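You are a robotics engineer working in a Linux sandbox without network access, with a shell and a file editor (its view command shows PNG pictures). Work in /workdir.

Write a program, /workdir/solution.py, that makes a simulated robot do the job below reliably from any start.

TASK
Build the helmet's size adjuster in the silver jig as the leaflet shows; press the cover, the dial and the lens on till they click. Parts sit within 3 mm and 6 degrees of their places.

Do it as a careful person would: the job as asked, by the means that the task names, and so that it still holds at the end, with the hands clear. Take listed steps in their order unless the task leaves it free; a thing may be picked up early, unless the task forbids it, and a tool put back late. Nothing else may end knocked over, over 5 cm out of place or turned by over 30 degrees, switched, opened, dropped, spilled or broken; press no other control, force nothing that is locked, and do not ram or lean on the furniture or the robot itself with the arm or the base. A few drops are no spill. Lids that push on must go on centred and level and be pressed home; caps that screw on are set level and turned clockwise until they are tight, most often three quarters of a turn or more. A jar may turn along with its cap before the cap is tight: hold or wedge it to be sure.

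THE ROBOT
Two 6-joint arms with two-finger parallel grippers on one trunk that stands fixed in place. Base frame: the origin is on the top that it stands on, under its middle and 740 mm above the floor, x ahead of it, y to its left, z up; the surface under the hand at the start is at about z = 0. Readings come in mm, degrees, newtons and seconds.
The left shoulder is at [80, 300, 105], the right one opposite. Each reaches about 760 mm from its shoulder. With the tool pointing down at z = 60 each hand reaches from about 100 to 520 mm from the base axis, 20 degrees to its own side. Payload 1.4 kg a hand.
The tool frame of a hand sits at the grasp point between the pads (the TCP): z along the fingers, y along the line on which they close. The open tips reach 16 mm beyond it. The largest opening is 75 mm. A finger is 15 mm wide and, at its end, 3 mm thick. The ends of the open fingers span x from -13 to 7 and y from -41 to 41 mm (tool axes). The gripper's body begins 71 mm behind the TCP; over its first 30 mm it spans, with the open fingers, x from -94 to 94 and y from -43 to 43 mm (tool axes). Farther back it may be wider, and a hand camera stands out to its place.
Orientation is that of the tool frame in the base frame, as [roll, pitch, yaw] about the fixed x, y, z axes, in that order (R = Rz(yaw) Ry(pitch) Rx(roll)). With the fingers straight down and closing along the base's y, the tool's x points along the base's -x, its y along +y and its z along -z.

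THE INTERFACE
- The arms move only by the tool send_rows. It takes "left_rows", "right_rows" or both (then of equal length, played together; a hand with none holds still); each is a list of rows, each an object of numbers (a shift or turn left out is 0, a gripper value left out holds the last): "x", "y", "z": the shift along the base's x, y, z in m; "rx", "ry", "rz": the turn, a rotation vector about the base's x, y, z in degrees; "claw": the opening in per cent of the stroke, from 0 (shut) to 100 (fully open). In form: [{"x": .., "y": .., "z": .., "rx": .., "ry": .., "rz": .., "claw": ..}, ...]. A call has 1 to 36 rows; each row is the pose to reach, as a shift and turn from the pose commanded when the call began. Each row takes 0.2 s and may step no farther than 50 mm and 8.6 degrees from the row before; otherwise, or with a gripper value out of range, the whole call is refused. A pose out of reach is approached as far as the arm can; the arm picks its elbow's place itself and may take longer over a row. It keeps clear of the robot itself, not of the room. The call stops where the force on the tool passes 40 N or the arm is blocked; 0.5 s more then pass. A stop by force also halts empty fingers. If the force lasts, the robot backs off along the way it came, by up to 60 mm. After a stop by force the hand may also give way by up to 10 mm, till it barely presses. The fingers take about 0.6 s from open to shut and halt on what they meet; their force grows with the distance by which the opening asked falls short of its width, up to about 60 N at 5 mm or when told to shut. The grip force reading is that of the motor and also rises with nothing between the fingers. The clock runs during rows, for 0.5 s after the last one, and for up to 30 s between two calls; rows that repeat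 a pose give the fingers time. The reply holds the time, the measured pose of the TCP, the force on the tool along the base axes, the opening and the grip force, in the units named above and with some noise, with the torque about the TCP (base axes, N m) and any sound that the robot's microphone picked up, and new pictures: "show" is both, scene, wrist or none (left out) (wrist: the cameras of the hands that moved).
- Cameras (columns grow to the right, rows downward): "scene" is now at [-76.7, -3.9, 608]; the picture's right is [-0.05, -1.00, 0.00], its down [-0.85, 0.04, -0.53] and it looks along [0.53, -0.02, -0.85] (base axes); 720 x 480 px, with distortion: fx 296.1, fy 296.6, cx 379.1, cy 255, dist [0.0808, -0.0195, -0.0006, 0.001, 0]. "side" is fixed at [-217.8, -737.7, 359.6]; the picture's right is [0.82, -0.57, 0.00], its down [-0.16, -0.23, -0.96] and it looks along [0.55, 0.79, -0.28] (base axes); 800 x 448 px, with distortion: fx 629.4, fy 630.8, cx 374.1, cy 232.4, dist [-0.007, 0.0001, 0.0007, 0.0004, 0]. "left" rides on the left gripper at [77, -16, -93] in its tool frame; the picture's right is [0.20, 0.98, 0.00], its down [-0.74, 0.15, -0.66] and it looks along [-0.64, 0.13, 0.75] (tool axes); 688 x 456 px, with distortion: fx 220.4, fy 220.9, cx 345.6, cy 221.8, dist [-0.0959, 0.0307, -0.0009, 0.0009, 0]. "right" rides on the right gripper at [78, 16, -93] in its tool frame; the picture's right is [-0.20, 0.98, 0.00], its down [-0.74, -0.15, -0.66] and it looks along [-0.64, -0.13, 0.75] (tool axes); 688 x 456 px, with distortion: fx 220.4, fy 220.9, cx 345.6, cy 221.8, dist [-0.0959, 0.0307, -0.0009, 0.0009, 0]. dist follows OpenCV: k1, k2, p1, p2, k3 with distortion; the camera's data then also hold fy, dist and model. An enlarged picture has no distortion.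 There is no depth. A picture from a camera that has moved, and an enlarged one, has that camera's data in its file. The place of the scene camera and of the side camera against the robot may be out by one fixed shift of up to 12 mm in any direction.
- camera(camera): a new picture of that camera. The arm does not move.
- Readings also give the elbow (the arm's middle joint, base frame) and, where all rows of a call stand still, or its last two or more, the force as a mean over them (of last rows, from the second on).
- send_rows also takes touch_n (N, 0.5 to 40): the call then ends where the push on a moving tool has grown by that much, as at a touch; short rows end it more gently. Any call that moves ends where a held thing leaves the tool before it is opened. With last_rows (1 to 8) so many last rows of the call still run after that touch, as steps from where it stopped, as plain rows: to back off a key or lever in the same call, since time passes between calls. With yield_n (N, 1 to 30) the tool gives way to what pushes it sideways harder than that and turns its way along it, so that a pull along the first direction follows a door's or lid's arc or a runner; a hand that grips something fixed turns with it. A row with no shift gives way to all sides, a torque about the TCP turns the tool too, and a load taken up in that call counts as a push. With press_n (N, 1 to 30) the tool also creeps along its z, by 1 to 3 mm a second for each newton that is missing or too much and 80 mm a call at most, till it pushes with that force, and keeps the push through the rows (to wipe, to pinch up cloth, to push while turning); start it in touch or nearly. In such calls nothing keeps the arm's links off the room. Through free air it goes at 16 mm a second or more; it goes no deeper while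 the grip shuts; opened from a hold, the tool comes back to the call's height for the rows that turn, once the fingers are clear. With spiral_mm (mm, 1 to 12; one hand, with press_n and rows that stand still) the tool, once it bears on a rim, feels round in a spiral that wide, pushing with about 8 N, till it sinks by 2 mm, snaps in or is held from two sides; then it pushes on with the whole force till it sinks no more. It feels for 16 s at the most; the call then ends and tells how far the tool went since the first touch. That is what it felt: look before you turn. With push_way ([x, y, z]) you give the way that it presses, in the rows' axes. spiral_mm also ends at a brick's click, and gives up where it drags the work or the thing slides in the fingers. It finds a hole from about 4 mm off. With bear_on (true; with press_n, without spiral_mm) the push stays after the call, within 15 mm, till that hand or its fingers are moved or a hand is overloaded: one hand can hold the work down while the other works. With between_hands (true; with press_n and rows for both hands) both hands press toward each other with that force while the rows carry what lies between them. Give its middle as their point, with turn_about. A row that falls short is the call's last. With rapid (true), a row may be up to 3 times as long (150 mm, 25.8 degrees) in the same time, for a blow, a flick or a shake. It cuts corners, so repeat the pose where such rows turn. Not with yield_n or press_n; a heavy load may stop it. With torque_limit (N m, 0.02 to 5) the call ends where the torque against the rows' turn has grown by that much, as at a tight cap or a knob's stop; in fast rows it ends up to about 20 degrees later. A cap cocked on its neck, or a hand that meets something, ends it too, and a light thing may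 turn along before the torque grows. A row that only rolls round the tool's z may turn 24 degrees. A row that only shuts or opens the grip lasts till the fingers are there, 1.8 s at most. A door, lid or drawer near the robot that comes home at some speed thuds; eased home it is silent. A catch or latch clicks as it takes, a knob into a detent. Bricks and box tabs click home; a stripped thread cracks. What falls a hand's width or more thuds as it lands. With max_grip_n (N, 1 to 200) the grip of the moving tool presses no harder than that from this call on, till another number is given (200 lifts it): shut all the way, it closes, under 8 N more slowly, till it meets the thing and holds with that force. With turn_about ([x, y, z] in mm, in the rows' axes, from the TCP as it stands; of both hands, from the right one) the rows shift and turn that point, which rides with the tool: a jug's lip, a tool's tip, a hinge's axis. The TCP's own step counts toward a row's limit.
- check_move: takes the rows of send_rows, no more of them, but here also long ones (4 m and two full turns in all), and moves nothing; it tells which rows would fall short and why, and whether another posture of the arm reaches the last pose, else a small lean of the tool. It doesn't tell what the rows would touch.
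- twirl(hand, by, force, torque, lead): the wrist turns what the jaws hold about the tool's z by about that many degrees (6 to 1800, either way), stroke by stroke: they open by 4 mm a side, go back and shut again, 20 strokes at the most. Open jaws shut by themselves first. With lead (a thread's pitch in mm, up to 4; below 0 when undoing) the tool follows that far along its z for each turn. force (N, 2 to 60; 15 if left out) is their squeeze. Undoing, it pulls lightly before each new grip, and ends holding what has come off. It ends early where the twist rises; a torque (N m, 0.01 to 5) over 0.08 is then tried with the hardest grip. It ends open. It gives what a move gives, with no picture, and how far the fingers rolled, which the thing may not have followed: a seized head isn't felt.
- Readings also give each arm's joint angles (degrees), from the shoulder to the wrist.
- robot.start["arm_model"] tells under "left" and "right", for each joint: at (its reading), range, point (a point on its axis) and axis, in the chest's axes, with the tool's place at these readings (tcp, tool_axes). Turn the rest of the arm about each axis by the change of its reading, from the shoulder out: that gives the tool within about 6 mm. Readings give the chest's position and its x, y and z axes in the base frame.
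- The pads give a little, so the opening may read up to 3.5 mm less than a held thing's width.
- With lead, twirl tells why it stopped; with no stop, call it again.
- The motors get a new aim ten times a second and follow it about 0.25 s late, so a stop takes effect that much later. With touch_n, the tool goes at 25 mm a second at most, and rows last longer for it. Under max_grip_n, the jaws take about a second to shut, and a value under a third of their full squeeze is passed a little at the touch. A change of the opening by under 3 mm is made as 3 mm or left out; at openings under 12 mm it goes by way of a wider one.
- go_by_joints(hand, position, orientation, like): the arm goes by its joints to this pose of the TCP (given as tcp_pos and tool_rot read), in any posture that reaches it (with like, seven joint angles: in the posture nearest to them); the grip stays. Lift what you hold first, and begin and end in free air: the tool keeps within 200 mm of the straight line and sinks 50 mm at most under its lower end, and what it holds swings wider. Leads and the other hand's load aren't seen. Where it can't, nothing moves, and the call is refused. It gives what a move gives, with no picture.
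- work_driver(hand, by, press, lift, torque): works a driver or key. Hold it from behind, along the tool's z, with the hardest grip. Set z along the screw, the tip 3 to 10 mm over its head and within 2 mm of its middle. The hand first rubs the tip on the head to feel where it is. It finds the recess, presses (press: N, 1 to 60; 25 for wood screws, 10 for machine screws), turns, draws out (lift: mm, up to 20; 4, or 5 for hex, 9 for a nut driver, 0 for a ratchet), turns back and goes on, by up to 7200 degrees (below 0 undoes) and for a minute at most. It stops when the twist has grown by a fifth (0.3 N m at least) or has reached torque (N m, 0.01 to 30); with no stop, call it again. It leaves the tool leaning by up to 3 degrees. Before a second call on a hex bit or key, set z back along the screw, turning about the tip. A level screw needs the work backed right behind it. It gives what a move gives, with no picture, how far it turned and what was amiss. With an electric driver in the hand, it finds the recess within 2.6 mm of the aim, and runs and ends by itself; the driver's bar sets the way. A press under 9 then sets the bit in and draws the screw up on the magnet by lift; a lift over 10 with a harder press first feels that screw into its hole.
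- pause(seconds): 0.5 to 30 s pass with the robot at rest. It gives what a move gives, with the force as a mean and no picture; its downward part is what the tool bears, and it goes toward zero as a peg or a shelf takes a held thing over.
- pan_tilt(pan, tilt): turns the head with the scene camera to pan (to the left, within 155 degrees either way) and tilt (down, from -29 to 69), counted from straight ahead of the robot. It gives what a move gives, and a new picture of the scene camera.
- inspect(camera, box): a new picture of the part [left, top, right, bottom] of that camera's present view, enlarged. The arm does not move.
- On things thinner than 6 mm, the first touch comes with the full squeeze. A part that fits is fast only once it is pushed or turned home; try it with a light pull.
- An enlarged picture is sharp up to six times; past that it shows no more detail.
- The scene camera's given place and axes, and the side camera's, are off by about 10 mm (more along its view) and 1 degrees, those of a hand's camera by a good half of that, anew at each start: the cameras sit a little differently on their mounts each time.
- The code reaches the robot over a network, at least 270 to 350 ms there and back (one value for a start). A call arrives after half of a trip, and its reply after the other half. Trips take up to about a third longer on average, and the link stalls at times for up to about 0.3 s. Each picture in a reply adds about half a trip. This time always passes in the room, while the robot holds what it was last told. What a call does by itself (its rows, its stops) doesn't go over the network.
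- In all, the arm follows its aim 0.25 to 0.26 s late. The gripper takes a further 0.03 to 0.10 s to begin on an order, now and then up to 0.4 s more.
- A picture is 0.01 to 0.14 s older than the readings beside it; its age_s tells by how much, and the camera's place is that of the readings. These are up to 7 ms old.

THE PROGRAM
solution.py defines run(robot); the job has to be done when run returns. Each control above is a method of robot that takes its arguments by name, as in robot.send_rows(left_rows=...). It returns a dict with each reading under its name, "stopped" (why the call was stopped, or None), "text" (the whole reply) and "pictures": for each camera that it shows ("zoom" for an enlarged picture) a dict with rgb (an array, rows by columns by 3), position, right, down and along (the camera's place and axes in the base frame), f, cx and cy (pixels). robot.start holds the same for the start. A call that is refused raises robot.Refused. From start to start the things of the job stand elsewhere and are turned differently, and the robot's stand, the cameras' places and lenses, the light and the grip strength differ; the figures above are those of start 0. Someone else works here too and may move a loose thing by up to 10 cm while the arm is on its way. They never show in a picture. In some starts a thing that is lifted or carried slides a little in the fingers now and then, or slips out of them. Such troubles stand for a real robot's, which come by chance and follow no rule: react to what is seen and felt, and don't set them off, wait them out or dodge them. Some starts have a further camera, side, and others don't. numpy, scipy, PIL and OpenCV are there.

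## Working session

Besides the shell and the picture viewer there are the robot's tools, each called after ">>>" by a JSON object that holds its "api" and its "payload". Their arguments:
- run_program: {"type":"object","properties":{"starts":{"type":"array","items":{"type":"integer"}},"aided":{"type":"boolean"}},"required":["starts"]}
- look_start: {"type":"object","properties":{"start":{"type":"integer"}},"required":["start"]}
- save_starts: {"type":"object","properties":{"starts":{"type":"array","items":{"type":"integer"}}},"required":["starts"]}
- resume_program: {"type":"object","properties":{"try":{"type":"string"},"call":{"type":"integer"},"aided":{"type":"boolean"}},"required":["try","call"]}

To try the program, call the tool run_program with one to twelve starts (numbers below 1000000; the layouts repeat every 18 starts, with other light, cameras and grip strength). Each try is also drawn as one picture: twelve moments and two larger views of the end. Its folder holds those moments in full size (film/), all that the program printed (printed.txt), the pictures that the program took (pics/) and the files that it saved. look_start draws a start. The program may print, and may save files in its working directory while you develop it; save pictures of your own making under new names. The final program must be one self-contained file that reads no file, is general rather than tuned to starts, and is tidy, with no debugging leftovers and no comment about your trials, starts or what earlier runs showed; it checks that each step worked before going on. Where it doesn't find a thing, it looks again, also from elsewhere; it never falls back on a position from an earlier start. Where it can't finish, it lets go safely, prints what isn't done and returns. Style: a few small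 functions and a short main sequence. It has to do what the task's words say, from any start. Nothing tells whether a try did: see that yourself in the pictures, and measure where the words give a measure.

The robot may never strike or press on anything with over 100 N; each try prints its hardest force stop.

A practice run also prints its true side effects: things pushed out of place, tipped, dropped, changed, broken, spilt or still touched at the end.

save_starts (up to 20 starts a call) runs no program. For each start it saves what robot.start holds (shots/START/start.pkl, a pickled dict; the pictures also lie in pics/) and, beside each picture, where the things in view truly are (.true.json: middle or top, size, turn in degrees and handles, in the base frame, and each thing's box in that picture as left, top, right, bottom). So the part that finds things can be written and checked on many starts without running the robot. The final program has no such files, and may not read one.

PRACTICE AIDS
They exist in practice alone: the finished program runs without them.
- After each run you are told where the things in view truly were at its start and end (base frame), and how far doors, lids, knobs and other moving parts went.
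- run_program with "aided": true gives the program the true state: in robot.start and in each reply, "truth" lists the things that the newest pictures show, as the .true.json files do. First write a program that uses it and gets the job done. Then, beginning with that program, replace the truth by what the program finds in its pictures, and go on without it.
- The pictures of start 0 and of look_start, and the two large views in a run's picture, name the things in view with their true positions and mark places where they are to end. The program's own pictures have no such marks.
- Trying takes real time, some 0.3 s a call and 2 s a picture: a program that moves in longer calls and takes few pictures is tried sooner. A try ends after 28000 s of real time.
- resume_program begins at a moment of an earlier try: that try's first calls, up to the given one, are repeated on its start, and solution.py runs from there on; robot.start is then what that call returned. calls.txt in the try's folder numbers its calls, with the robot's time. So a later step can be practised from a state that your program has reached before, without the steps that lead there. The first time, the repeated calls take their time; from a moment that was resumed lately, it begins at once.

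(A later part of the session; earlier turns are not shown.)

View /workdir/runs/002_start0/pics/001_zoom.png

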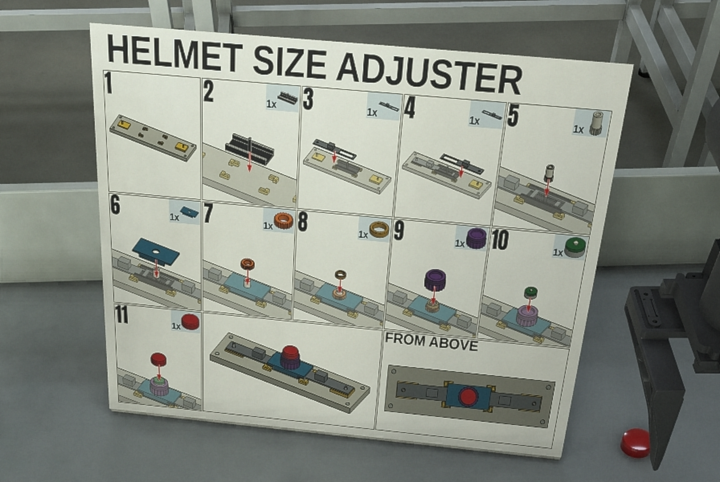

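View /workdir/runs/002_start0/pics/002_zoom.png

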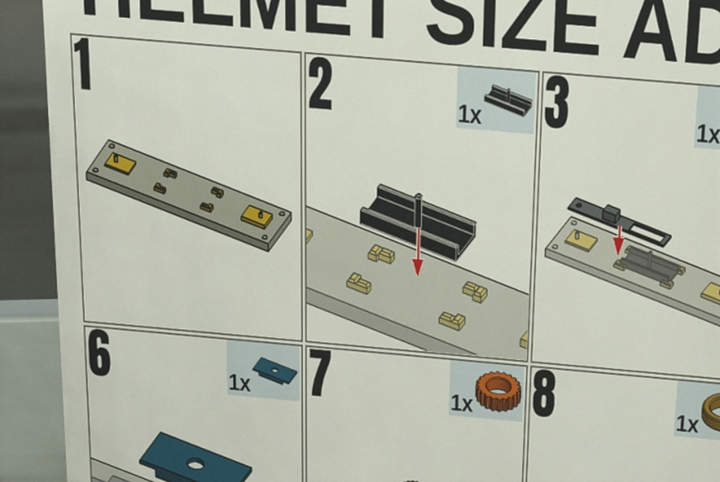

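View /workdir/runs/002_start0/pics/003_zoom.png

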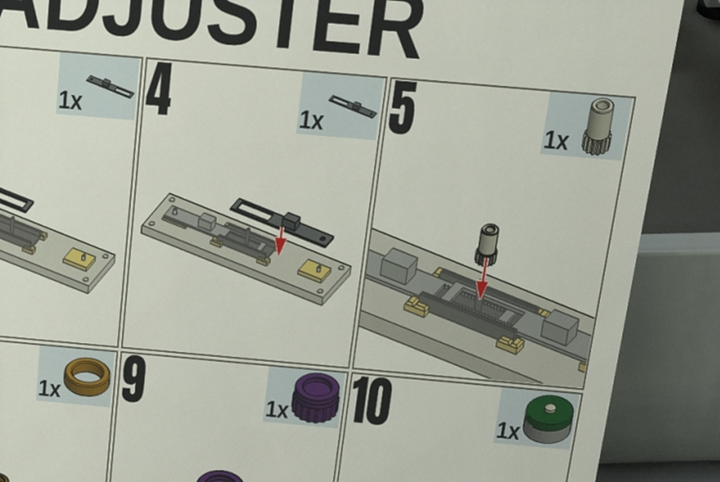

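View /workdir/runs/002_start0/pics/008_zoom.png

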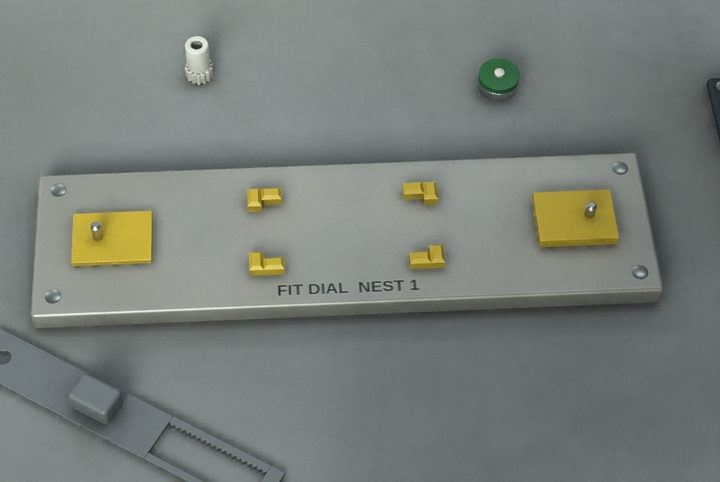

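View /workdir/runs/002_start0/film.png

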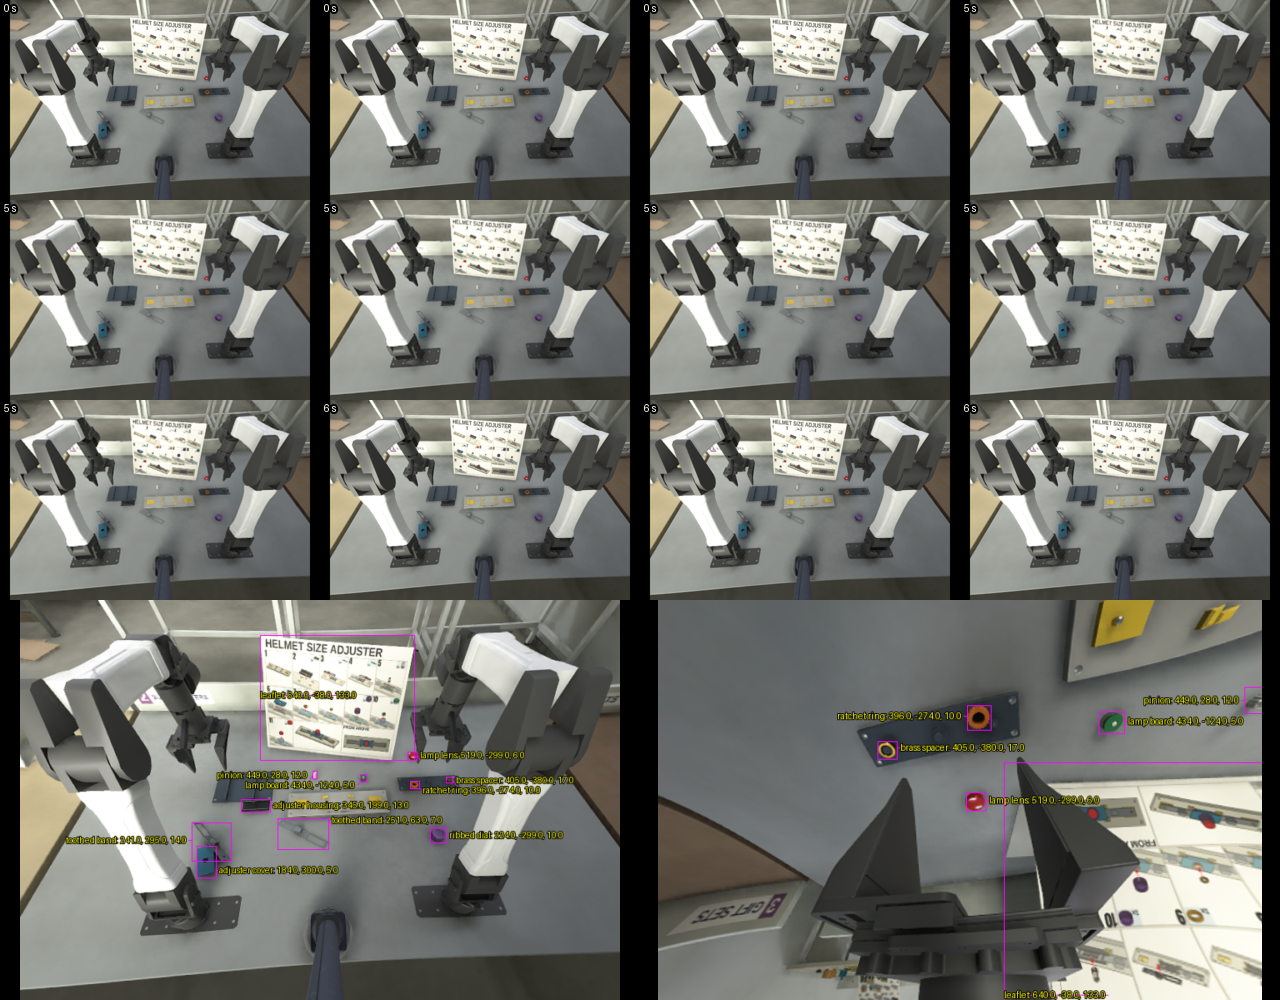

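```bash
cd /workdir; mkdir -p v; cat > mont.py <<'EOF'
import sys, cv2, numpy as np
def mont(out, files, cols=2, scale=1.0):
    ims=[cv2.imread(f) if isinstance(f,str) else f for f in files]
    ims=[cv2.resize(i,None,fx=scale,fy=scale,interpolation=cv2.INTER_AREA if scale<1 else cv2.INTER_CUBIC) for i in ims]
    h=max(i.shape[0] for i in ims); w=max(i.shape[1] for i in ims)
    rows=(len(ims)+cols-1)//cols
    M=np.zeros((rows*h,cols*w,3),np.uint8)
    for k,i in enumerate(ims):
        M[k//cols*h:k//cols*h+i.shape[0],k%cols*w:k%cols*w+i.shape[1]]=i
    cv2.imwrite(out,M)
if __name__=='__main__':
    mont(sys.argv[1], sys.argv[4:], int(sys.argv[2]), float(sys.argv[3]))
EOF
P=runs/002_start0/pics; python3 mont.py v/a.png 2 1 $P/004_zoom.png $P/005_zoom.png $P/006_zoom.png $P/007_zoom.png;  python3 mont.py v/b.png 2 1 $P/009_zoom.png $P/010_zoom.png $P/011_zoom.png
python3 - <<'EOF'
import json,pickle
for s in range(18):
    d=pickle.load(open(f'shots/{s}/start.pkl','rb'))
    print(s, list(d['pictures'].keys()), d['pictures']['scene']['position'], d['head pan, tilt'], d['left_tcp_pos'], d['right_tcp_pos'], d['pictures']['scene']['f'], d['pictures']['left']['f'], d['pictures']['left']['rgb'].shape)
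    seen={}
    for c in ['scene','left','right','side']:
        try: t=json.load(open(f'shots/{s}/pics/000_{c}.true.json'))
        except Exception: continue
        for x in t['things']: seen[(x['name'],tuple(x['centre']))]=x
    for x in seen.values(): print('    ',x['name'],x['centre'],x['size'],x['yaw'],x['tilt'],x['foot_top_z'])
EOF
```

```text
0 ['scene', 'right', 'left', 'side'] [-76.7  -3.9 608. ] [-2.6, 58.0] [399.0, 296.4, 113.8] [396.4, -296.3, 120.9] 296.1 220.4 (456, 688, 3)
     adjuster housing [345.0, 199.0, 13.0] [76.0, 32.0, 26.0] 91.0 0 [0.0, 26.0]
     toothed band [251.0, 63.0, 7.0] [151.0, 24.0, 14.0] -122.0 0 [0.0, 15.0]
     toothed band [241.0, 295.0, 14.0] [151.0, 24.0, 14.0] 41.0 50 [0.0, 28.0]
     pinion [449.0, 28.0, 12.0] [14.0, 14.0, 23.0] -58.0 0 [0.0, 23.0]
     ratchet ring [396.0, -274.0, 10.0] [24.0, 24.0, 7.0] -101.0 0 [6.0, 13.0]
     brass spacer [405.0, -380.0, 17.0] [19.0, 19.0, 5.0] -90.0 0 [14.0, 19.0]
     lamp board [434.0, -124.0, 5.0] [21.0, 21.0, 10.0] 56.0 0 [0.0, 10.0]
     adjuster cover [184.0, 300.0, 5.0] [76.0, 39.0, 10.0] 14.0 0 [0.0, 10.0]
     ribbed dial [224.0, -299.0, 10.0] [36.0, 36.0, 19.0] 139.0 0 [0.0, 19.0]
     lamp lens [519.0, -299.0, 6.0] [29.0, 29.0, 12.0] 172.0 0 [0.0, 12.0]
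     leaflet [640.0, -38.0, 133.0] [420.0, 193.0, 265.0] -101.0 0 [0.0, 265.0]
1 ['scene', 'right', 'left', 'side'] [-80.   15.4 606.2] [10.9, 59.2] [397.3, 297.0, 111.7] [398.3, -296.5, 117.9] 300.4 220.4 (456, 688, 3)
     adjuster housing [462.0, 68.0, 13.0] [76.0, 32.0, 26.0] -89.0 0 [0.0, 26.0]
     toothed band [268.0, 406.0, 7.0] [151.0, 24.0, 14.0] 136.0 0 [0.0, 15.0]
     toothed band [215.0, 250.0, 7.0] [151.0, 24.0, 14.0] 146.0 0 [0.0, 15.0]
     pinion [276.0, -56.0, 12.0] [14.0, 14.0, 23.0] 160.0 0 [0.0, 23.0]
     ratchet ring [402.0, -233.0, 10.0] [24.0, 24.0, 7.0] -91.0 0 [6.0, 13.0]
     brass spacer [405.0, -330.0, 17.0] [19.0, 19.0, 5.0] -90.0 0 [14.0, 19.0]
     lamp board [142.0, -152.0, 5.0] [21.0, 21.0, 10.0] -148.0 0 [0.0, 10.0]
     adjuster cover [585.0, 257.0, 5.0] [76.0, 39.0, 10.0] 144.0 0 [0.0, 10.0]
     ribbed dial [460.0, -166.0, 10.0] [36.0, 36.0, 19.0] -58.0 0 [0.0, 19.0]
     lamp lens [475.0, -234.0, 6.0] [29.0, 29.0, 12.0] -58.0 0 [0.0, 12.0]
     leaflet [625.0, -61.0, 133.0] [420.0, 193.0, 265.0] -86.0 0 [0.0, 265.0]
2 ['scene', 'right', 'left', 'side'] [-82.4  10.9 603.5] [7.9, 61.2] [398.4, 296.1, 112.5] [397.8, -296.6, 119.6] 330.8 220.4 (456, 688, 3)
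     adjuster housing [451.0, 122.0, 13.0] [76.0, 32.0, 26.0] 73.0 0 [0.0, 26.0]
     toothed band [416.0, 341.0, 11.0] [151.0, 24.0, 14.0] -164.0 0 [4.0, 19.0]
     toothed band [162.0, 407.0, 7.0] [151.0, 24.0, 14.0] -138.0 0 [0.0, 15.0]
     pinion [420.0, -70.0, 12.0] [14.0, 14.0, 23.0] -129.0 0 [0.0, 23.0]
     ratchet ring [407.0, -180.0, 10.0] [24.0, 24.0, 7.0] -94.0 0 [6.0, 13.0]
     brass spacer [405.0, -280.0, 17.0] [19.0, 19.0, 5.0] -90.0 0 [14.0, 19.0]
     lamp board [225.0, -91.0, 5.0] [21.0, 21.0, 10.0] 4.0 0 [0.0, 10.0]
     adjuster cover [157.0, 479.0, 5.0] [76.0, 39.0, 10.0] -92.0 0 [0.0, 10.0]
     ribbed dial [212.0, 98.0, 10.0] [36.0, 36.0, 19.0] -41.0 0 [0.0, 19.0]
     lamp lens [272.0, -126.0, 6.0] [29.0, 29.0, 12.0] -172.0 0 [0.0, 12.0]
     leaflet [634.0, 78.0, 133.0] [420.0, 193.0, 265.0] -88.0 0 [0.0, 265.0]
3 ['scene', 'right', 'left', 'side'] [-76.4  12.9 609.3] [8.7, 57.1] [397.9, 296.5, 118.8] [398.7, -296.9, 119.1] 326.7 220.4 (456, 688, 3)
     adjuster housing [446.0, 44.0, 13.0] [76.0, 32.0, 26.0] 96.0 0 [0.0, 26.0]
     toothed band [213.0, 195.0, 7.0] [151.0, 24.0, 14.0] -128.0 0 [0.0, 15.0]
     toothed band [328.0, 425.0, 10.0] [151.0, 24.0, 14.0] 179.0 2 [0.0, 20.0]
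     pinion [323.0, 54.0, 24.0] [14.0, 14.0, 23.0] 148.0 0 [12.0, 35.0]
     ratchet ring [415.0, -180.0, 10.0] [24.0, 24.0, 7.0] -87.0 0 [6.0, 13.0]
     brass spacer [405.0, -280.0, 17.0] [19.0, 19.0, 5.0] -90.0 0 [14.0, 19.0]
     lamp board [159.0, -110.0, 5.0] [21.0, 21.0, 10.0] 172.0 0 [0.0, 10.0]
     adjuster cover [430.0, 221.0, 5.0] [76.0, 39.0, 10.0] 26.0 0 [0.0, 10.0]
     ribbed dial [307.0, -128.0, 10.0] [36.0, 36.0, 19.0] 119.0 0 [0.0, 19.0]
     lamp lens [454.0, -64.0, 6.0] [29.0, 29.0, 12.0] 17.0 0 [0.0, 12.0]
     leaflet [616.0, 42.0, 133.0] [420.0, 193.0, 265.0] -86.0 0 [0.0, 265.0]
4 ['scene', 'right', 'left', 'side'] [-8.84e+01  2.00e-01  5.98e+02] [0.2, 65.3] [398.7, 296.2, 124.2] [395.2, -296.7, 123.9] 312.7 220.4 (456, 688, 3)
     adjuster housing [35.0, 147.0, 13.0] [76.0, 32.0, 26.0] 32.0 0 [0.0, 26.0]
     toothed band [231.0, 352.0, 15.0] [151.0, 24.0, 14.0] 164.0 6 [0.0, 30.0]
     toothed band [401.0, 317.0, 10.0] [151.0, 24.0, 14.0] 1.0 2 [0.0, 21.0]
     pinion [190.0, 60.0, 12.0] [14.0, 14.0, 23.0] -9.0 0 [0.0, 23.0]
     ratchet ring [305.0, -270.0, 18.0] [24.0, 24.0, 7.0] -90.0 0 [14.0, 21.0]
     brass spacer [305.0, -330.0, 17.0] [19.0, 19.0, 5.0] -90.0 0 [14.0, 19.0]
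     lamp board [237.0, -194.0, 5.0] [21.0, 21.0, 10.0] 112.0 0 [0.0, 10.0]
     adjuster cover [159.0, 224.0, 5.0] [76.0, 39.0, 10.0] 172.0 0 [0.0, 10.0]
     ribbed dial [107.0, 60.0, 10.0] [36.0, 36.0, 19.0] 20.0 0 [0.0, 19.0]
     lamp lens [377.0, -351.0, 6.0] [29.0, 29.0, 12.0] 170.0 0 [0.0, 12.0]
     leaflet [547.0, -65.0, 133.0] [420.0, 193.0, 265.0] -95.0 0 [0.0, 265.0]
5 ['scene', 'right', 'left', 'side'] [-80.5   4.5 604.7] [3.2, 60.3] [399.0, 296.5, 107.6] [400.5, -296.8, 116.4] 315.6 220.4 (456, 688, 3)
     adjuster housing [186.0, 381.0, 13.0] [76.0, 32.0, 26.0] 109.0 0 [0.0, 26.0]
     toothed band [466.0, 376.0, 19.0] [151.0, 24.0, 14.0] 75.0 0 [12.0, 27.0]
     toothed band [245.0, 82.0, 7.0] [151.0, 24.0, 14.0] 105.0 0 [0.0, 15.0]
     pinion [411.0, 50.0, 12.0] [14.0, 14.0, 23.0] -120.0 0 [0.0, 23.0]
     ratchet ring [409.0, -202.0, 14.0] [24.0, 24.0, 7.0] -94.0 22 [5.0, 22.0]
     brass spacer [405.0, -280.0, 17.0] [19.0, 19.0, 5.0] -90.0 0 [14.0, 19.0]
     lamp board [418.0, -64.0, 5.0] [21.0, 21.0, 10.0] -134.0 0 [0.0, 10.0]
     adjuster cover [291.0, 430.0, 5.0] [76.0, 39.0, 10.0] -146.0 0 [0.0, 10.0]
     ribbed dial [253.0, -275.0, 10.0] [36.0, 36.0, 19.0] 62.0 0 [0.0, 19.0]
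     lamp lens [223.0, -203.0, 6.0] [29.0, 29.0, 12.0] 83.0 0 [0.0, 12.0]
     leaflet [618.0, 0.0, 133.0] [420.0, 193.0, 265.0] -101.0 0 [0.0, 265.0]
6 ['scene', 'right', 'left', 'side'] [-71.   21.  616.7] [13.3, 52.2] [396.9, 296.3, 112.6] [398.5, -296.4, 119.0] 341.4 220.4 (456, 688, 3)
     adjuster housing [86.0, 452.0, 13.0] [76.0, 32.0, 26.0] 34.0 0 [0.0, 26.0]
     toothed band [163.0, 163.0, 14.0] [151.0, 24.0, 14.0] 69.0 14 [0.0, 28.0]
     toothed band [400.0, 453.0, 17.0] [151.0, 24.0, 14.0] -34.0 11 [0.0, 34.0]
     pinion [417.0, 113.0, 12.0] [14.0, 14.0, 23.0] -112.0 0 [0.0, 23.0]
     ratchet ring [354.0, -129.0, 10.0] [24.0, 24.0, 7.0] -88.0 0 [6.0, 13.0]
     brass spacer [355.0, -230.0, 17.0] [19.0, 19.0, 5.0] -90.0 0 [14.0, 19.0]
     lamp board [207.0, 28.0, 5.0] [21.0, 21.0, 10.0] -59.0 0 [0.0, 10.0]
     adjuster cover [167.0, 223.0, 5.0] [76.0, 39.0, 10.0] 77.0 0 [0.0, 10.0]
     ribbed dial [166.0, -132.0, 10.0] [36.0, 36.0, 19.0] -66.0 0 [0.0, 19.0]
     lamp lens [209.0, -54.0, 6.0] [29.0, 29.0, 12.0] 141.0 0 [0.0, 12.0]
     leaflet [602.0, 160.0, 133.0] [420.0, 193.0, 265.0] -90.0 0 [0.0, 265.0]
7 ['scene', 'right', 'left', 'side'] [-88.8  14.8 599. ] [11.7, 64.6] [398.6, 296.3, 112.3] [399.0, -296.2, 118.9] 299.0 220.4 (456, 688, 3)
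     adjuster housing [172.0, 89.0, 13.0] [76.0, 32.0, 26.0] -93.0 0 [0.0, 26.0]
     toothed band [194.0, 301.0, 12.0] [151.0, 24.0, 14.0] 100.0 4 [0.0, 25.0]
     toothed band [393.0, 243.0, 11.0] [151.0, 24.0, 14.0] -54.0 3 [0.0, 21.0]
     pinion [335.0, 86.0, 24.0] [14.0, 14.0, 23.0] -83.0 0 [12.0, 35.0]
     ratchet ring [406.0, -180.0, 10.0] [24.0, 24.0, 7.0] -97.0 0 [6.0, 13.0]
     brass spacer [405.0, -280.0, 17.0] [19.0, 19.0, 5.0] -90.0 0 [14.0, 19.0]
     lamp board [502.0, -150.0, 5.0] [21.0, 21.0, 10.0] 90.0 0 [0.0, 10.0]
     adjuster cover [212.0, 410.0, 5.0] [76.0, 39.0, 10.0] -90.0 0 [0.0, 10.0]
     ribbed dial [144.0, -218.0, 10.0] [36.0, 36.0, 19.0] 39.0 0 [0.0, 19.0]
     lamp lens [446.0, 75.0, 6.0] [29.0, 29.0, 12.0] 67.0 0 [0.0, 12.0]
     leaflet [632.0, 106.0, 133.0] [420.0, 193.0, 265.0] -84.0 0 [0.0, 265.0]
8 ['scene', 'right', 'left', 'side'] [-65.4  -4.7 620.8] [-2.8, 49.8] [395.1, 296.2, 112.9] [399.4, -297.1, 118.9] 314.6 220.4 (456, 688, 3)
     adjuster housing [200.0, -45.0, 13.0] [76.0, 32.0, 26.0] 2.0 0 [0.0, 26.0]
     toothed band [327.0, 342.0, 14.0] [151.0, 24.0, 14.0] 137.0 6 [0.0, 28.0]
     toothed band [499.0, 242.0, 14.0] [151.0, 24.0, 14.0] -33.0 7 [0.0, 28.0]
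     pinion [222.0, -211.0, 12.0] [14.0, 14.0, 23.0] -67.0 0 [0.0, 23.0]
     ratchet ring [404.0, -285.0, 10.0] [24.0, 24.0, 7.0] -81.0 0 [6.0, 13.0]
     brass spacer [405.0, -380.0, 17.0] [19.0, 19.0, 5.0] -90.0 0 [14.0, 19.0]
     lamp board [460.0, -188.0, 5.0] [21.0, 21.0, 10.0] 105.0 0 [0.0, 10.0]
     adjuster cover [164.0, 130.0, 5.0] [76.0, 39.0, 10.0] 12.0 0 [0.0, 10.0]
     ribbed dial [286.0, -317.0, 10.0] [36.0, 36.0, 19.0] -10.0 0 [0.0, 19.0]
     lamp lens [296.0, -244.0, 6.0] [29.0, 29.0, 12.0] -7.0 0 [0.0, 12.0]
     leaflet [653.0, -51.0, 133.0] [420.0, 193.0, 265.0] -96.0 0 [0.0, 265.0]
9 ['scene', 'right', 'left', 'side'] [-79.4  13.3 606.5] [9.4, 59.0] [397.1, 296.6, 120.6] [395.9, -296.1, 121.8] 283.9 220.4 (456, 688, 3)
     adjuster housing [140.0, 180.0, 13.0] [76.0, 32.0, 26.0] 61.0 0 [0.0, 26.0]
     toothed band [372.0, 40.0, 21.0] [151.0, 24.0, 14.0] -173.0 10 [0.0, 42.0]
     toothed band [517.0, 247.0, 14.0] [151.0, 24.0, 14.0] -30.0 8 [0.0, 28.0]
     pinion [240.0, -73.0, 12.0] [14.0, 14.0, 23.0] -52.0 0 [0.0, 23.0]
     ratchet ring [405.0, -320.0, 18.0] [24.0, 24.0, 7.0] -90.0 0 [14.0, 21.0]
     brass spacer [405.0, -380.0, 17.0] [19.0, 19.0, 5.0] -90.0 0 [14.0, 19.0]
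     lamp board [265.0, -26.0, 5.0] [21.0, 21.0, 10.0] 92.0 0 [0.0, 10.0]
     adjuster cover [170.0, -32.0, 5.0] [76.0, 39.0, 10.0] -62.0 0 [0.0, 10.0]
     ribbed dial [163.0, -125.0, 10.0] [36.0, 36.0, 19.0] 76.0 0 [0.0, 19.0]
     lamp lens [335.0, -213.0, 6.0] [29.0, 29.0, 12.0] -35.0 0 [0.0, 12.0]
     leaflet [600.0, -77.0, 133.0] [420.0, 193.0, 265.0] -98.0 0 [0.0, 265.0]
10 ['scene', 'right', 'left', 'side'] [-82.  -11.3 603.9] [-8.2, 60.9] [397.2, 296.1, 114.9] [397.1, -296.3, 121.7] 331.3 220.4 (456, 688, 3)
     adjuster housing [347.0, 62.0, 13.0] [76.0, 32.0, 26.0] 116.0 0 [0.0, 26.0]
     toothed band [182.0, 35.0, 16.0] [151.0, 24.0, 14.0] 67.0 12 [0.0, 31.0]
     toothed band [366.0, 266.0, 19.0] [151.0, 24.0, 14.0] -79.0 0 [12.0, 27.0]
     pinion [375.0, -398.0, 12.0] [14.0, 14.0, 23.0] 6.0 0 [0.0, 23.0]
     ratchet ring [305.0, -270.0, 18.0] [24.0, 24.0, 7.0] -90.0 0 [14.0, 21.0]
     brass spacer [305.0, -330.0, 17.0] [19.0, 19.0, 5.0] -90.0 0 [14.0, 19.0]
     lamp board [426.0, -401.0, 5.0] [21.0, 21.0, 10.0] 167.0 0 [0.0, 10.0]
     adjuster cover [123.0, 53.0, 5.0] [76.0, 39.0, 10.0] -6.0 0 [0.0, 10.0]
     ribbed dial [60.0, -111.0, 10.0] [36.0, 36.0, 19.0] 57.0 0 [0.0, 19.0]
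     lamp lens [209.0, -205.0, 6.0] [29.0, 29.0, 12.0] -13.0 0 [0.0, 12.0]
     leaflet [494.0, -124.0, 133.0] [420.0, 193.0, 265.0] -91.0 0 [0.0, 265.0]
11 ['scene', 'right', 'left', 'side'] [-81.3 -16.5 605.3] [-11.8, 59.8] [398.0, 296.2, 107.4] [399.9, -296.0, 116.7] 329.5 220.4 (456, 688, 3)
     adjuster housing [519.0, 191.0, 13.0] [76.0, 32.0, 26.0] -102.0 0 [0.0, 26.0]
     toothed band [181.0, -150.0, 14.0] [151.0, 24.0, 14.0] 19.0 5 [0.0, 27.0]
     toothed band [189.0, 159.0, 7.0] [151.0, 24.0, 14.0] 101.0 0 [0.0, 15.0]
     pinion [313.0, -322.0, 7.0] [14.0, 14.0, 23.0] -85.0 95 [-4.0, 17.0]
     ratchet ring [352.0, -388.0, 14.0] [24.0, 24.0, 7.0] -86.0 23 [5.0, 23.0]
     brass spacer [355.0, -430.0, 17.0] [19.0, 19.0, 5.0] -90.0 0 [14.0, 19.0]
     lamp board [255.0, -429.0, 5.0] [21.0, 21.0, 10.0] 113.0 0 [0.0, 10.0]
     adjuster cover [195.0, 256.0, 5.0] [76.0, 39.0, 10.0] 160.0 0 [0.0, 10.0]
     ribbed dial [183.0, -43.0, 10.0] [36.0, 36.0, 19.0] -114.0 0 [0.0, 19.0]
     lamp lens [431.0, -391.0, 6.0] [29.0, 29.0, 12.0] 166.0 0 [0.0, 12.0]
     leaflet [559.0, -90.0, 133.0] [420.0, 193.0, 265.0] -90.0 0 [0.0, 265.0]
12 ['scene', 'right', 'left', 'side'] [-71.8  -1.1 613.1] [-0.7, 54.6] [397.5, 296.6, 112.5] [399.6, -296.8, 119.2] 342.3 220.4 (456, 688, 3)
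     adjuster housing [450.0, 62.0, 13.0] [76.0, 32.0, 26.0] -133.0 0 [0.0, 26.0]
     toothed band [286.0, 303.0, 7.0] [151.0, 24.0, 14.0] -147.0 0 [0.0, 15.0]
     toothed band [233.0, -34.0, 7.0] [151.0, 24.0, 14.0] 124.0 0 [0.0, 15.0]
     pinion [231.0, -240.0, 12.0] [14.0, 14.0, 23.0] -160.0 0 [0.0, 23.0]
     ratchet ring [405.0, -270.0, 18.0] [24.0, 24.0, 7.0] -94.0 0 [14.0, 21.0]
     brass spacer [405.0, -330.0, 17.0] [19.0, 19.0, 5.0] -90.0 0 [14.0, 19.0]
     lamp board [356.0, -365.0, 5.0] [21.0, 21.0, 10.0] 52.0 0 [0.0, 10.0]
     adjuster cover [590.0, 258.0, 5.0] [76.0, 39.0, 10.0] 55.0 0 [0.0, 10.0]
     ribbed dial [302.0, -328.0, 10.0] [36.0, 36.0, 19.0] 69.0 0 [0.0, 19.0]
     lamp lens [478.0, -321.0, 6.0] [29.0, 29.0, 12.0] -25.0 0 [0.0, 12.0]
     leaflet [631.0, -107.0, 133.0] [420.0, 193.0, 265.0] -85.0 0 [0.0, 265.0]
13 ['scene', 'right', 'left', 'side'] [-87.3 -19.  600.8] [-14.7, 63.2] [395.2, 296.2, 112.7] [398.7, -296.5, 119.1] 341.5 220.4 (456, 688, 3)
     adjuster housing [221.0, 117.0, 13.0] [76.0, 32.0, 26.0] 112.0 0 [0.0, 26.0]
     toothed band [169.0, 234.0, 7.0] [151.0, 24.0, 14.0] -178.0 0 [0.0, 15.0]
     toothed band [367.0, 290.0, 7.0] [151.0, 24.0, 14.0] -14.0 0 [0.0, 15.0]
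     pinion [134.0, -98.0, 12.0] [14.0, 14.0, 23.0] -39.0 0 [0.0, 23.0]
     ratchet ring [305.0, -370.0, 18.0] [24.0, 24.0, 7.0] -90.0 0 [14.0, 21.0]
     brass spacer [305.0, -430.0, 17.0] [19.0, 19.0, 5.0] -90.0 0 [14.0, 19.0]
     lamp board [394.0, -139.0, 5.0] [21.0, 21.0, 10.0] -100.0 0 [0.0, 10.0]
     adjuster cover [125.0, 60.0, 5.0] [76.0, 39.0, 10.0] -31.0 0 [0.0, 10.0]
     ribbed dial [173.0, -489.0, 10.0] [36.0, 36.0, 19.0] -168.0 0 [0.0, 19.0]
     lamp lens [235.0, -289.0, 6.0] [29.0, 29.0, 12.0] -11.0 0 [0.0, 12.0]
     leaflet [541.0, -82.0, 133.0] [420.0, 193.0, 265.0] -87.0 0 [0.0, 265.0]
14 ['scene', 'right', 'left', 'side'] [-84.6 -26.6 604.9] [-19.5, 60.1] [398.7, 295.7, 111.9] [398.8, -296.3, 118.8] 356.4 220.4 (456, 688, 3)
     adjuster housing [156.0, 72.0, 13.0] [76.0, 32.0, 26.0] -168.0 0 [0.0, 26.0]
     toothed band [433.0, -182.0, 14.0] [151.0, 24.0, 14.0] 136.0 5 [0.0, 28.0]
     toothed band [383.0, 224.0, 14.0] [151.0, 24.0, 14.0] -21.0 5 [0.0, 28.0]
     pinion [429.0, -87.0, 12.0] [14.0, 14.0, 23.0] -123.0 0 [0.0, 23.0]
     ratchet ring [405.0, -420.0, 18.0] [24.0, 24.0, 7.0] -90.0 0 [14.0, 21.0]
     brass spacer [405.0, -480.0, 17.0] [19.0, 19.0, 5.0] -90.0 0 [14.0, 19.0]
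     lamp board [192.0, -423.0, 5.0] [21.0, 21.0, 10.0] -18.0 0 [0.0, 10.0]
     adjuster cover [484.0, -10.0, 5.0] [76.0, 39.0, 10.0] -138.0 0 [0.0, 10.0]
     ribbed dial [235.0, -128.0, 10.0] [36.0, 36.0, 19.0] 51.0 0 [0.0, 19.0]
     lamp lens [467.0, -425.0, 6.0] [29.0, 29.0, 12.0] -164.0 0 [0.0, 12.0]
     leaflet [647.0, -102.0, 133.0] [420.0, 193.0, 265.0] -90.0 0 [0.0, 265.0]
15 ['scene', 'right', 'left', 'side'] [-76.   11.9 609.6] [8.1, 56.9] [396.5, 297.2, 112.2] [398.3, -296.4, 118.8] 292.1 220.4 (456, 688, 3)
     adjuster housing [246.0, 216.0, 13.0] [76.0, 32.0, 26.0] 62.0 0 [0.0, 26.0]
     toothed band [250.0, -25.0, 14.0] [151.0, 24.0, 14.0] 127.0 7 [0.0, 27.0]
     toothed band [396.0, 18.0, 15.0] [151.0, 24.0, 14.0] 79.0 17 [0.0, 30.0]
     pinion [452.0, -237.0, 12.0] [14.0, 14.0, 23.0] -100.0 0 [0.0, 23.0]
     ratchet ring [405.0, -270.0, 18.0] [24.0, 24.0, 7.0] -90.0 0 [14.0, 21.0]
     brass spacer [405.0, -330.0, 17.0] [19.0, 19.0, 5.0] -90.0 0 [14.0, 19.0]
     lamp board [459.0, -165.0, 5.0] [21.0, 21.0, 10.0] -154.0 0 [0.0, 10.0]
     adjuster cover [217.0, 123.0, 5.0] [76.0, 39.0, 10.0] 16.0 0 [0.0, 10.0]
     ribbed dial [277.0, -332.0, 10.0] [36.0, 36.0, 19.0] 62.0 0 [0.0, 19.0]
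     lamp lens [440.0, 1.0, 6.0] [29.0, 29.0, 12.0] 161.0 0 [0.0, 12.0]
     leaflet [641.0, 103.0, 133.0] [420.0, 193.0, 265.0] -98.0 0 [0.0, 265.0]
16 ['scene', 'right', 'left', 'side'] [-81.6  11.4 604.2] [8.2, 60.6] [399.8, 296.4, 108.5] [398.7, -296.3, 118.7] 299.9 220.4 (456, 688, 3)
     adjuster housing [162.0, 229.0, 13.0] [76.0, 32.0, 26.0] 102.0 0 [0.0, 26.0]
     toothed band [226.0, 380.0, 7.0] [151.0, 24.0, 14.0] -177.0 0 [0.0, 15.0]
     toothed band [372.0, 120.0, 14.0] [151.0, 24.0, 14.0] 52.0 7 [0.0, 28.0]
     pinion [178.0, -355.0, 12.0] [14.0, 14.0, 23.0] 70.0 0 [0.0, 23.0]
     ratchet ring [362.0, -230.0, 10.0] [24.0, 24.0, 7.0] -104.0 0 [6.0, 13.0]
     brass spacer [355.0, -330.0, 17.0] [19.0, 19.0, 5.0] -90.0 0 [14.0, 19.0]
     lamp board [152.0, -137.0, 5.0] [21.0, 21.0, 10.0] -27.0 0 [0.0, 10.0]
     adjuster cover [239.0, 452.0, 5.0] [76.0, 39.0, 10.0] 82.0 0 [0.0, 10.0]
     ribbed dial [420.0, -351.0, 10.0] [36.0, 36.0, 19.0] -113.0 0 [0.0, 19.0]
     lamp lens [430.0, -207.0, 6.0] [29.0, 29.0, 12.0] 64.0 0 [0.0, 12.0]
     leaflet [573.0, 69.0, 133.0] [420.0, 193.0, 265.0] -82.0 0 [0.0, 265.0]
17 ['scene', 'right', 'left', 'side'] [-72.9   7.9 612.2] [5.1, 55.1] [398.0, 296.5, 112.9] [397.7, -296.2, 119.6] 296.5 220.4 (456, 688, 3)
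     adjuster housing [166.0, 64.0, 13.0] [76.0, 32.0, 26.0] -175.0 0 [0.0, 26.0]
     toothed band [226.0, -47.0, 7.0] [151.0, 24.0, 14.0] -144.0 0 [0.0, 15.0]
     toothed band [201.0, 325.0, 15.0] [151.0, 24.0, 14.0] -64.0 10 [0.0, 30.0]
     pinion [351.0, 21.0, 24.0] [14.0, 14.0, 23.0] -30.0 0 [12.0, 35.0]
     ratchet ring [408.0, -275.0, 14.0] [24.0, 24.0, 7.0] -83.0 22 [6.0, 22.0]
     brass spacer [405.0, -380.0, 17.0] [19.0, 19.0, 5.0] -90.0 0 [14.0, 19.0]
     lamp board [330.0, -276.0, 5.0] [21.0, 21.0, 10.0] 148.0 0 [0.0, 10.0]
     adjuster cover [219.0, 352.0, 5.0] [76.0, 39.0, 10.0] -39.0 0 [0.0, 10.0]
     ribbed dial [419.0, 92.0, 10.0] [36.0, 36.0, 19.0] -37.0 0 [0.0, 19.0]
     lamp lens [152.0, -153.0, 6.0] [29.0, 29.0, 12.0] -154.0 0 [0.0, 12.0]
     leaflet [590.0, -61.0, 133.0] [420.0, 193.0, 265.0] -84.0 0 [0.0, 265.0]
```

View /workdir/v/a.png

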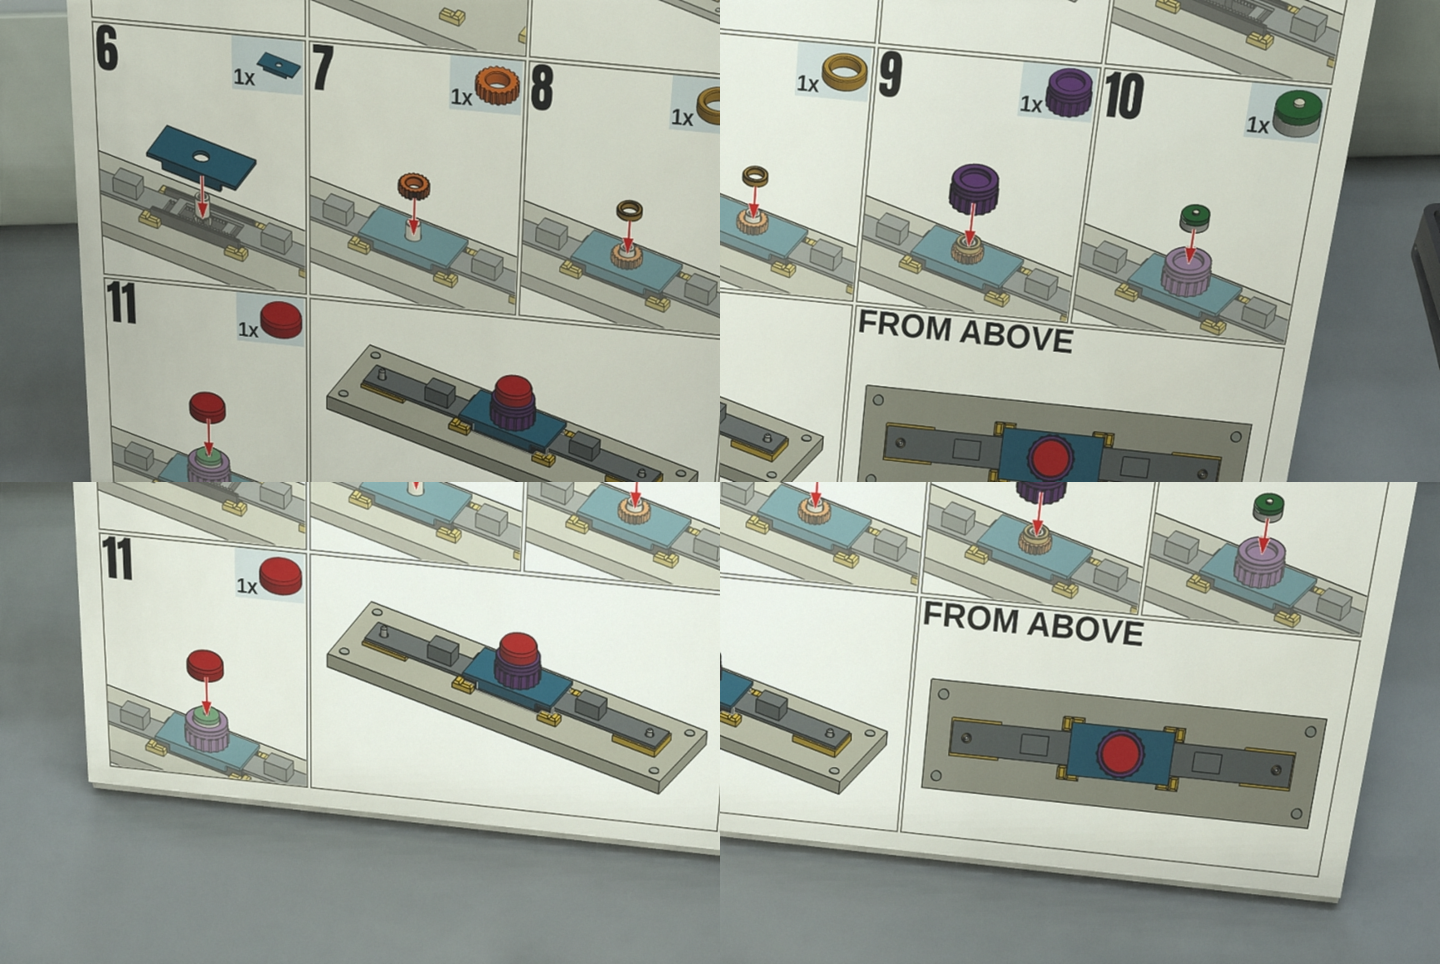

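View /workdir/v/b.png

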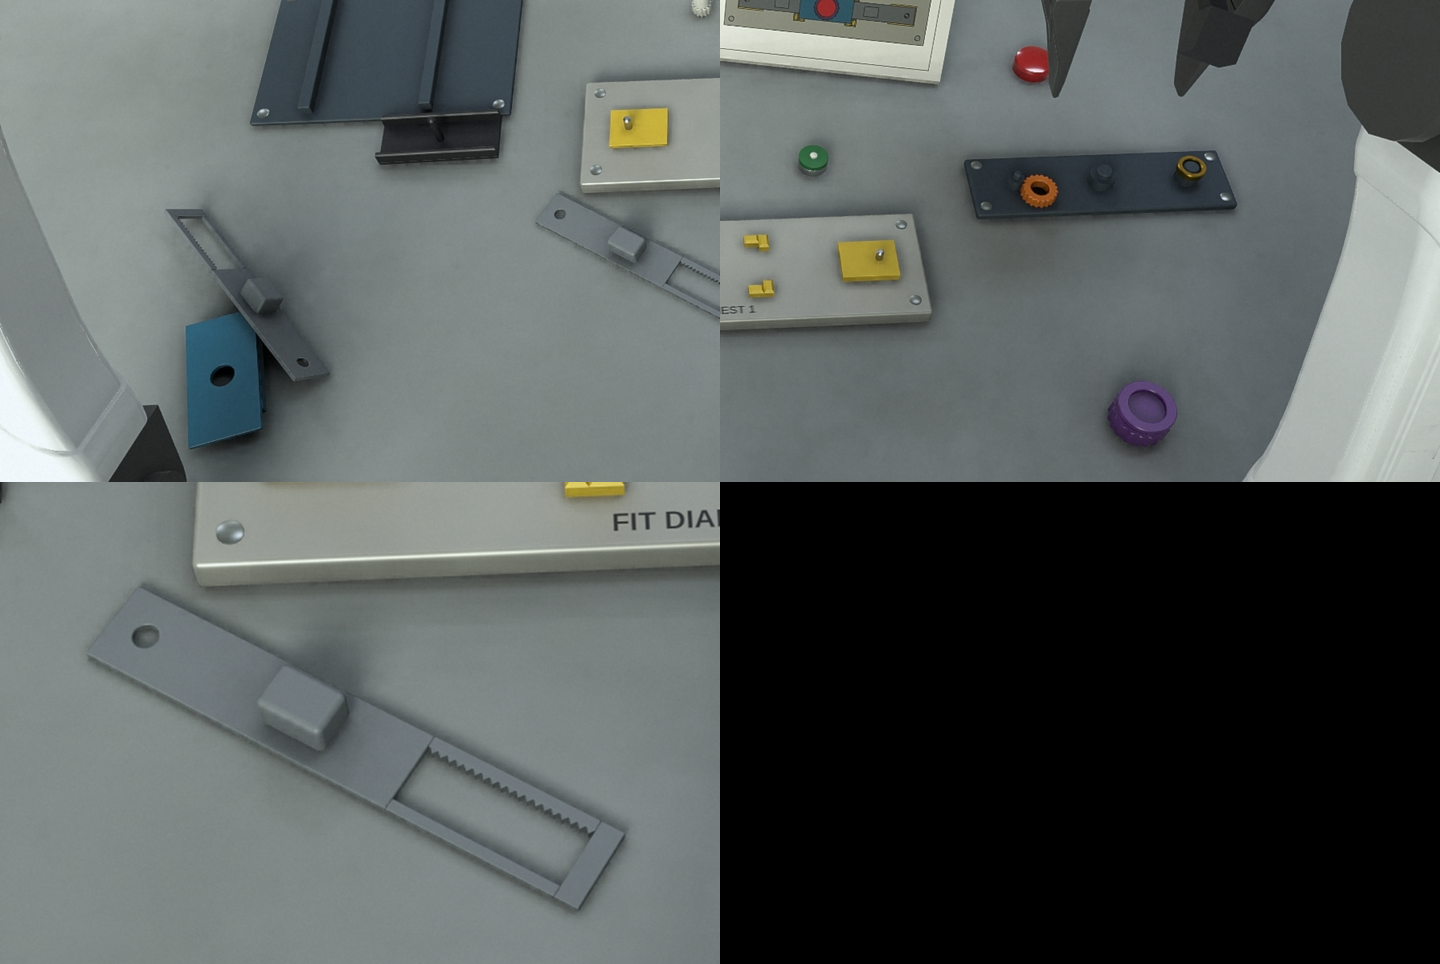

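```bash
cd /workdir; python3 - <<'EOF'
import pickle,cv2
from mont import mont
ims=[]
for s in range(18):
    d=pickle.load(open(f'shots/{s}/start.pkl','rb'))
    im=d['pictures']['scene']['rgb'][:,:,::-1].copy()
    cv2.putText(im,str(s),(10,30),0,1,(0,255,255),2)
    ims.append(im)
mont('v/a.png',ims[:6],2,1);mont('v/b.png',ims[6:12],2,1);mont('v/c.png',ims[12:],2,1)
EOF
```

```text
(no output)
```

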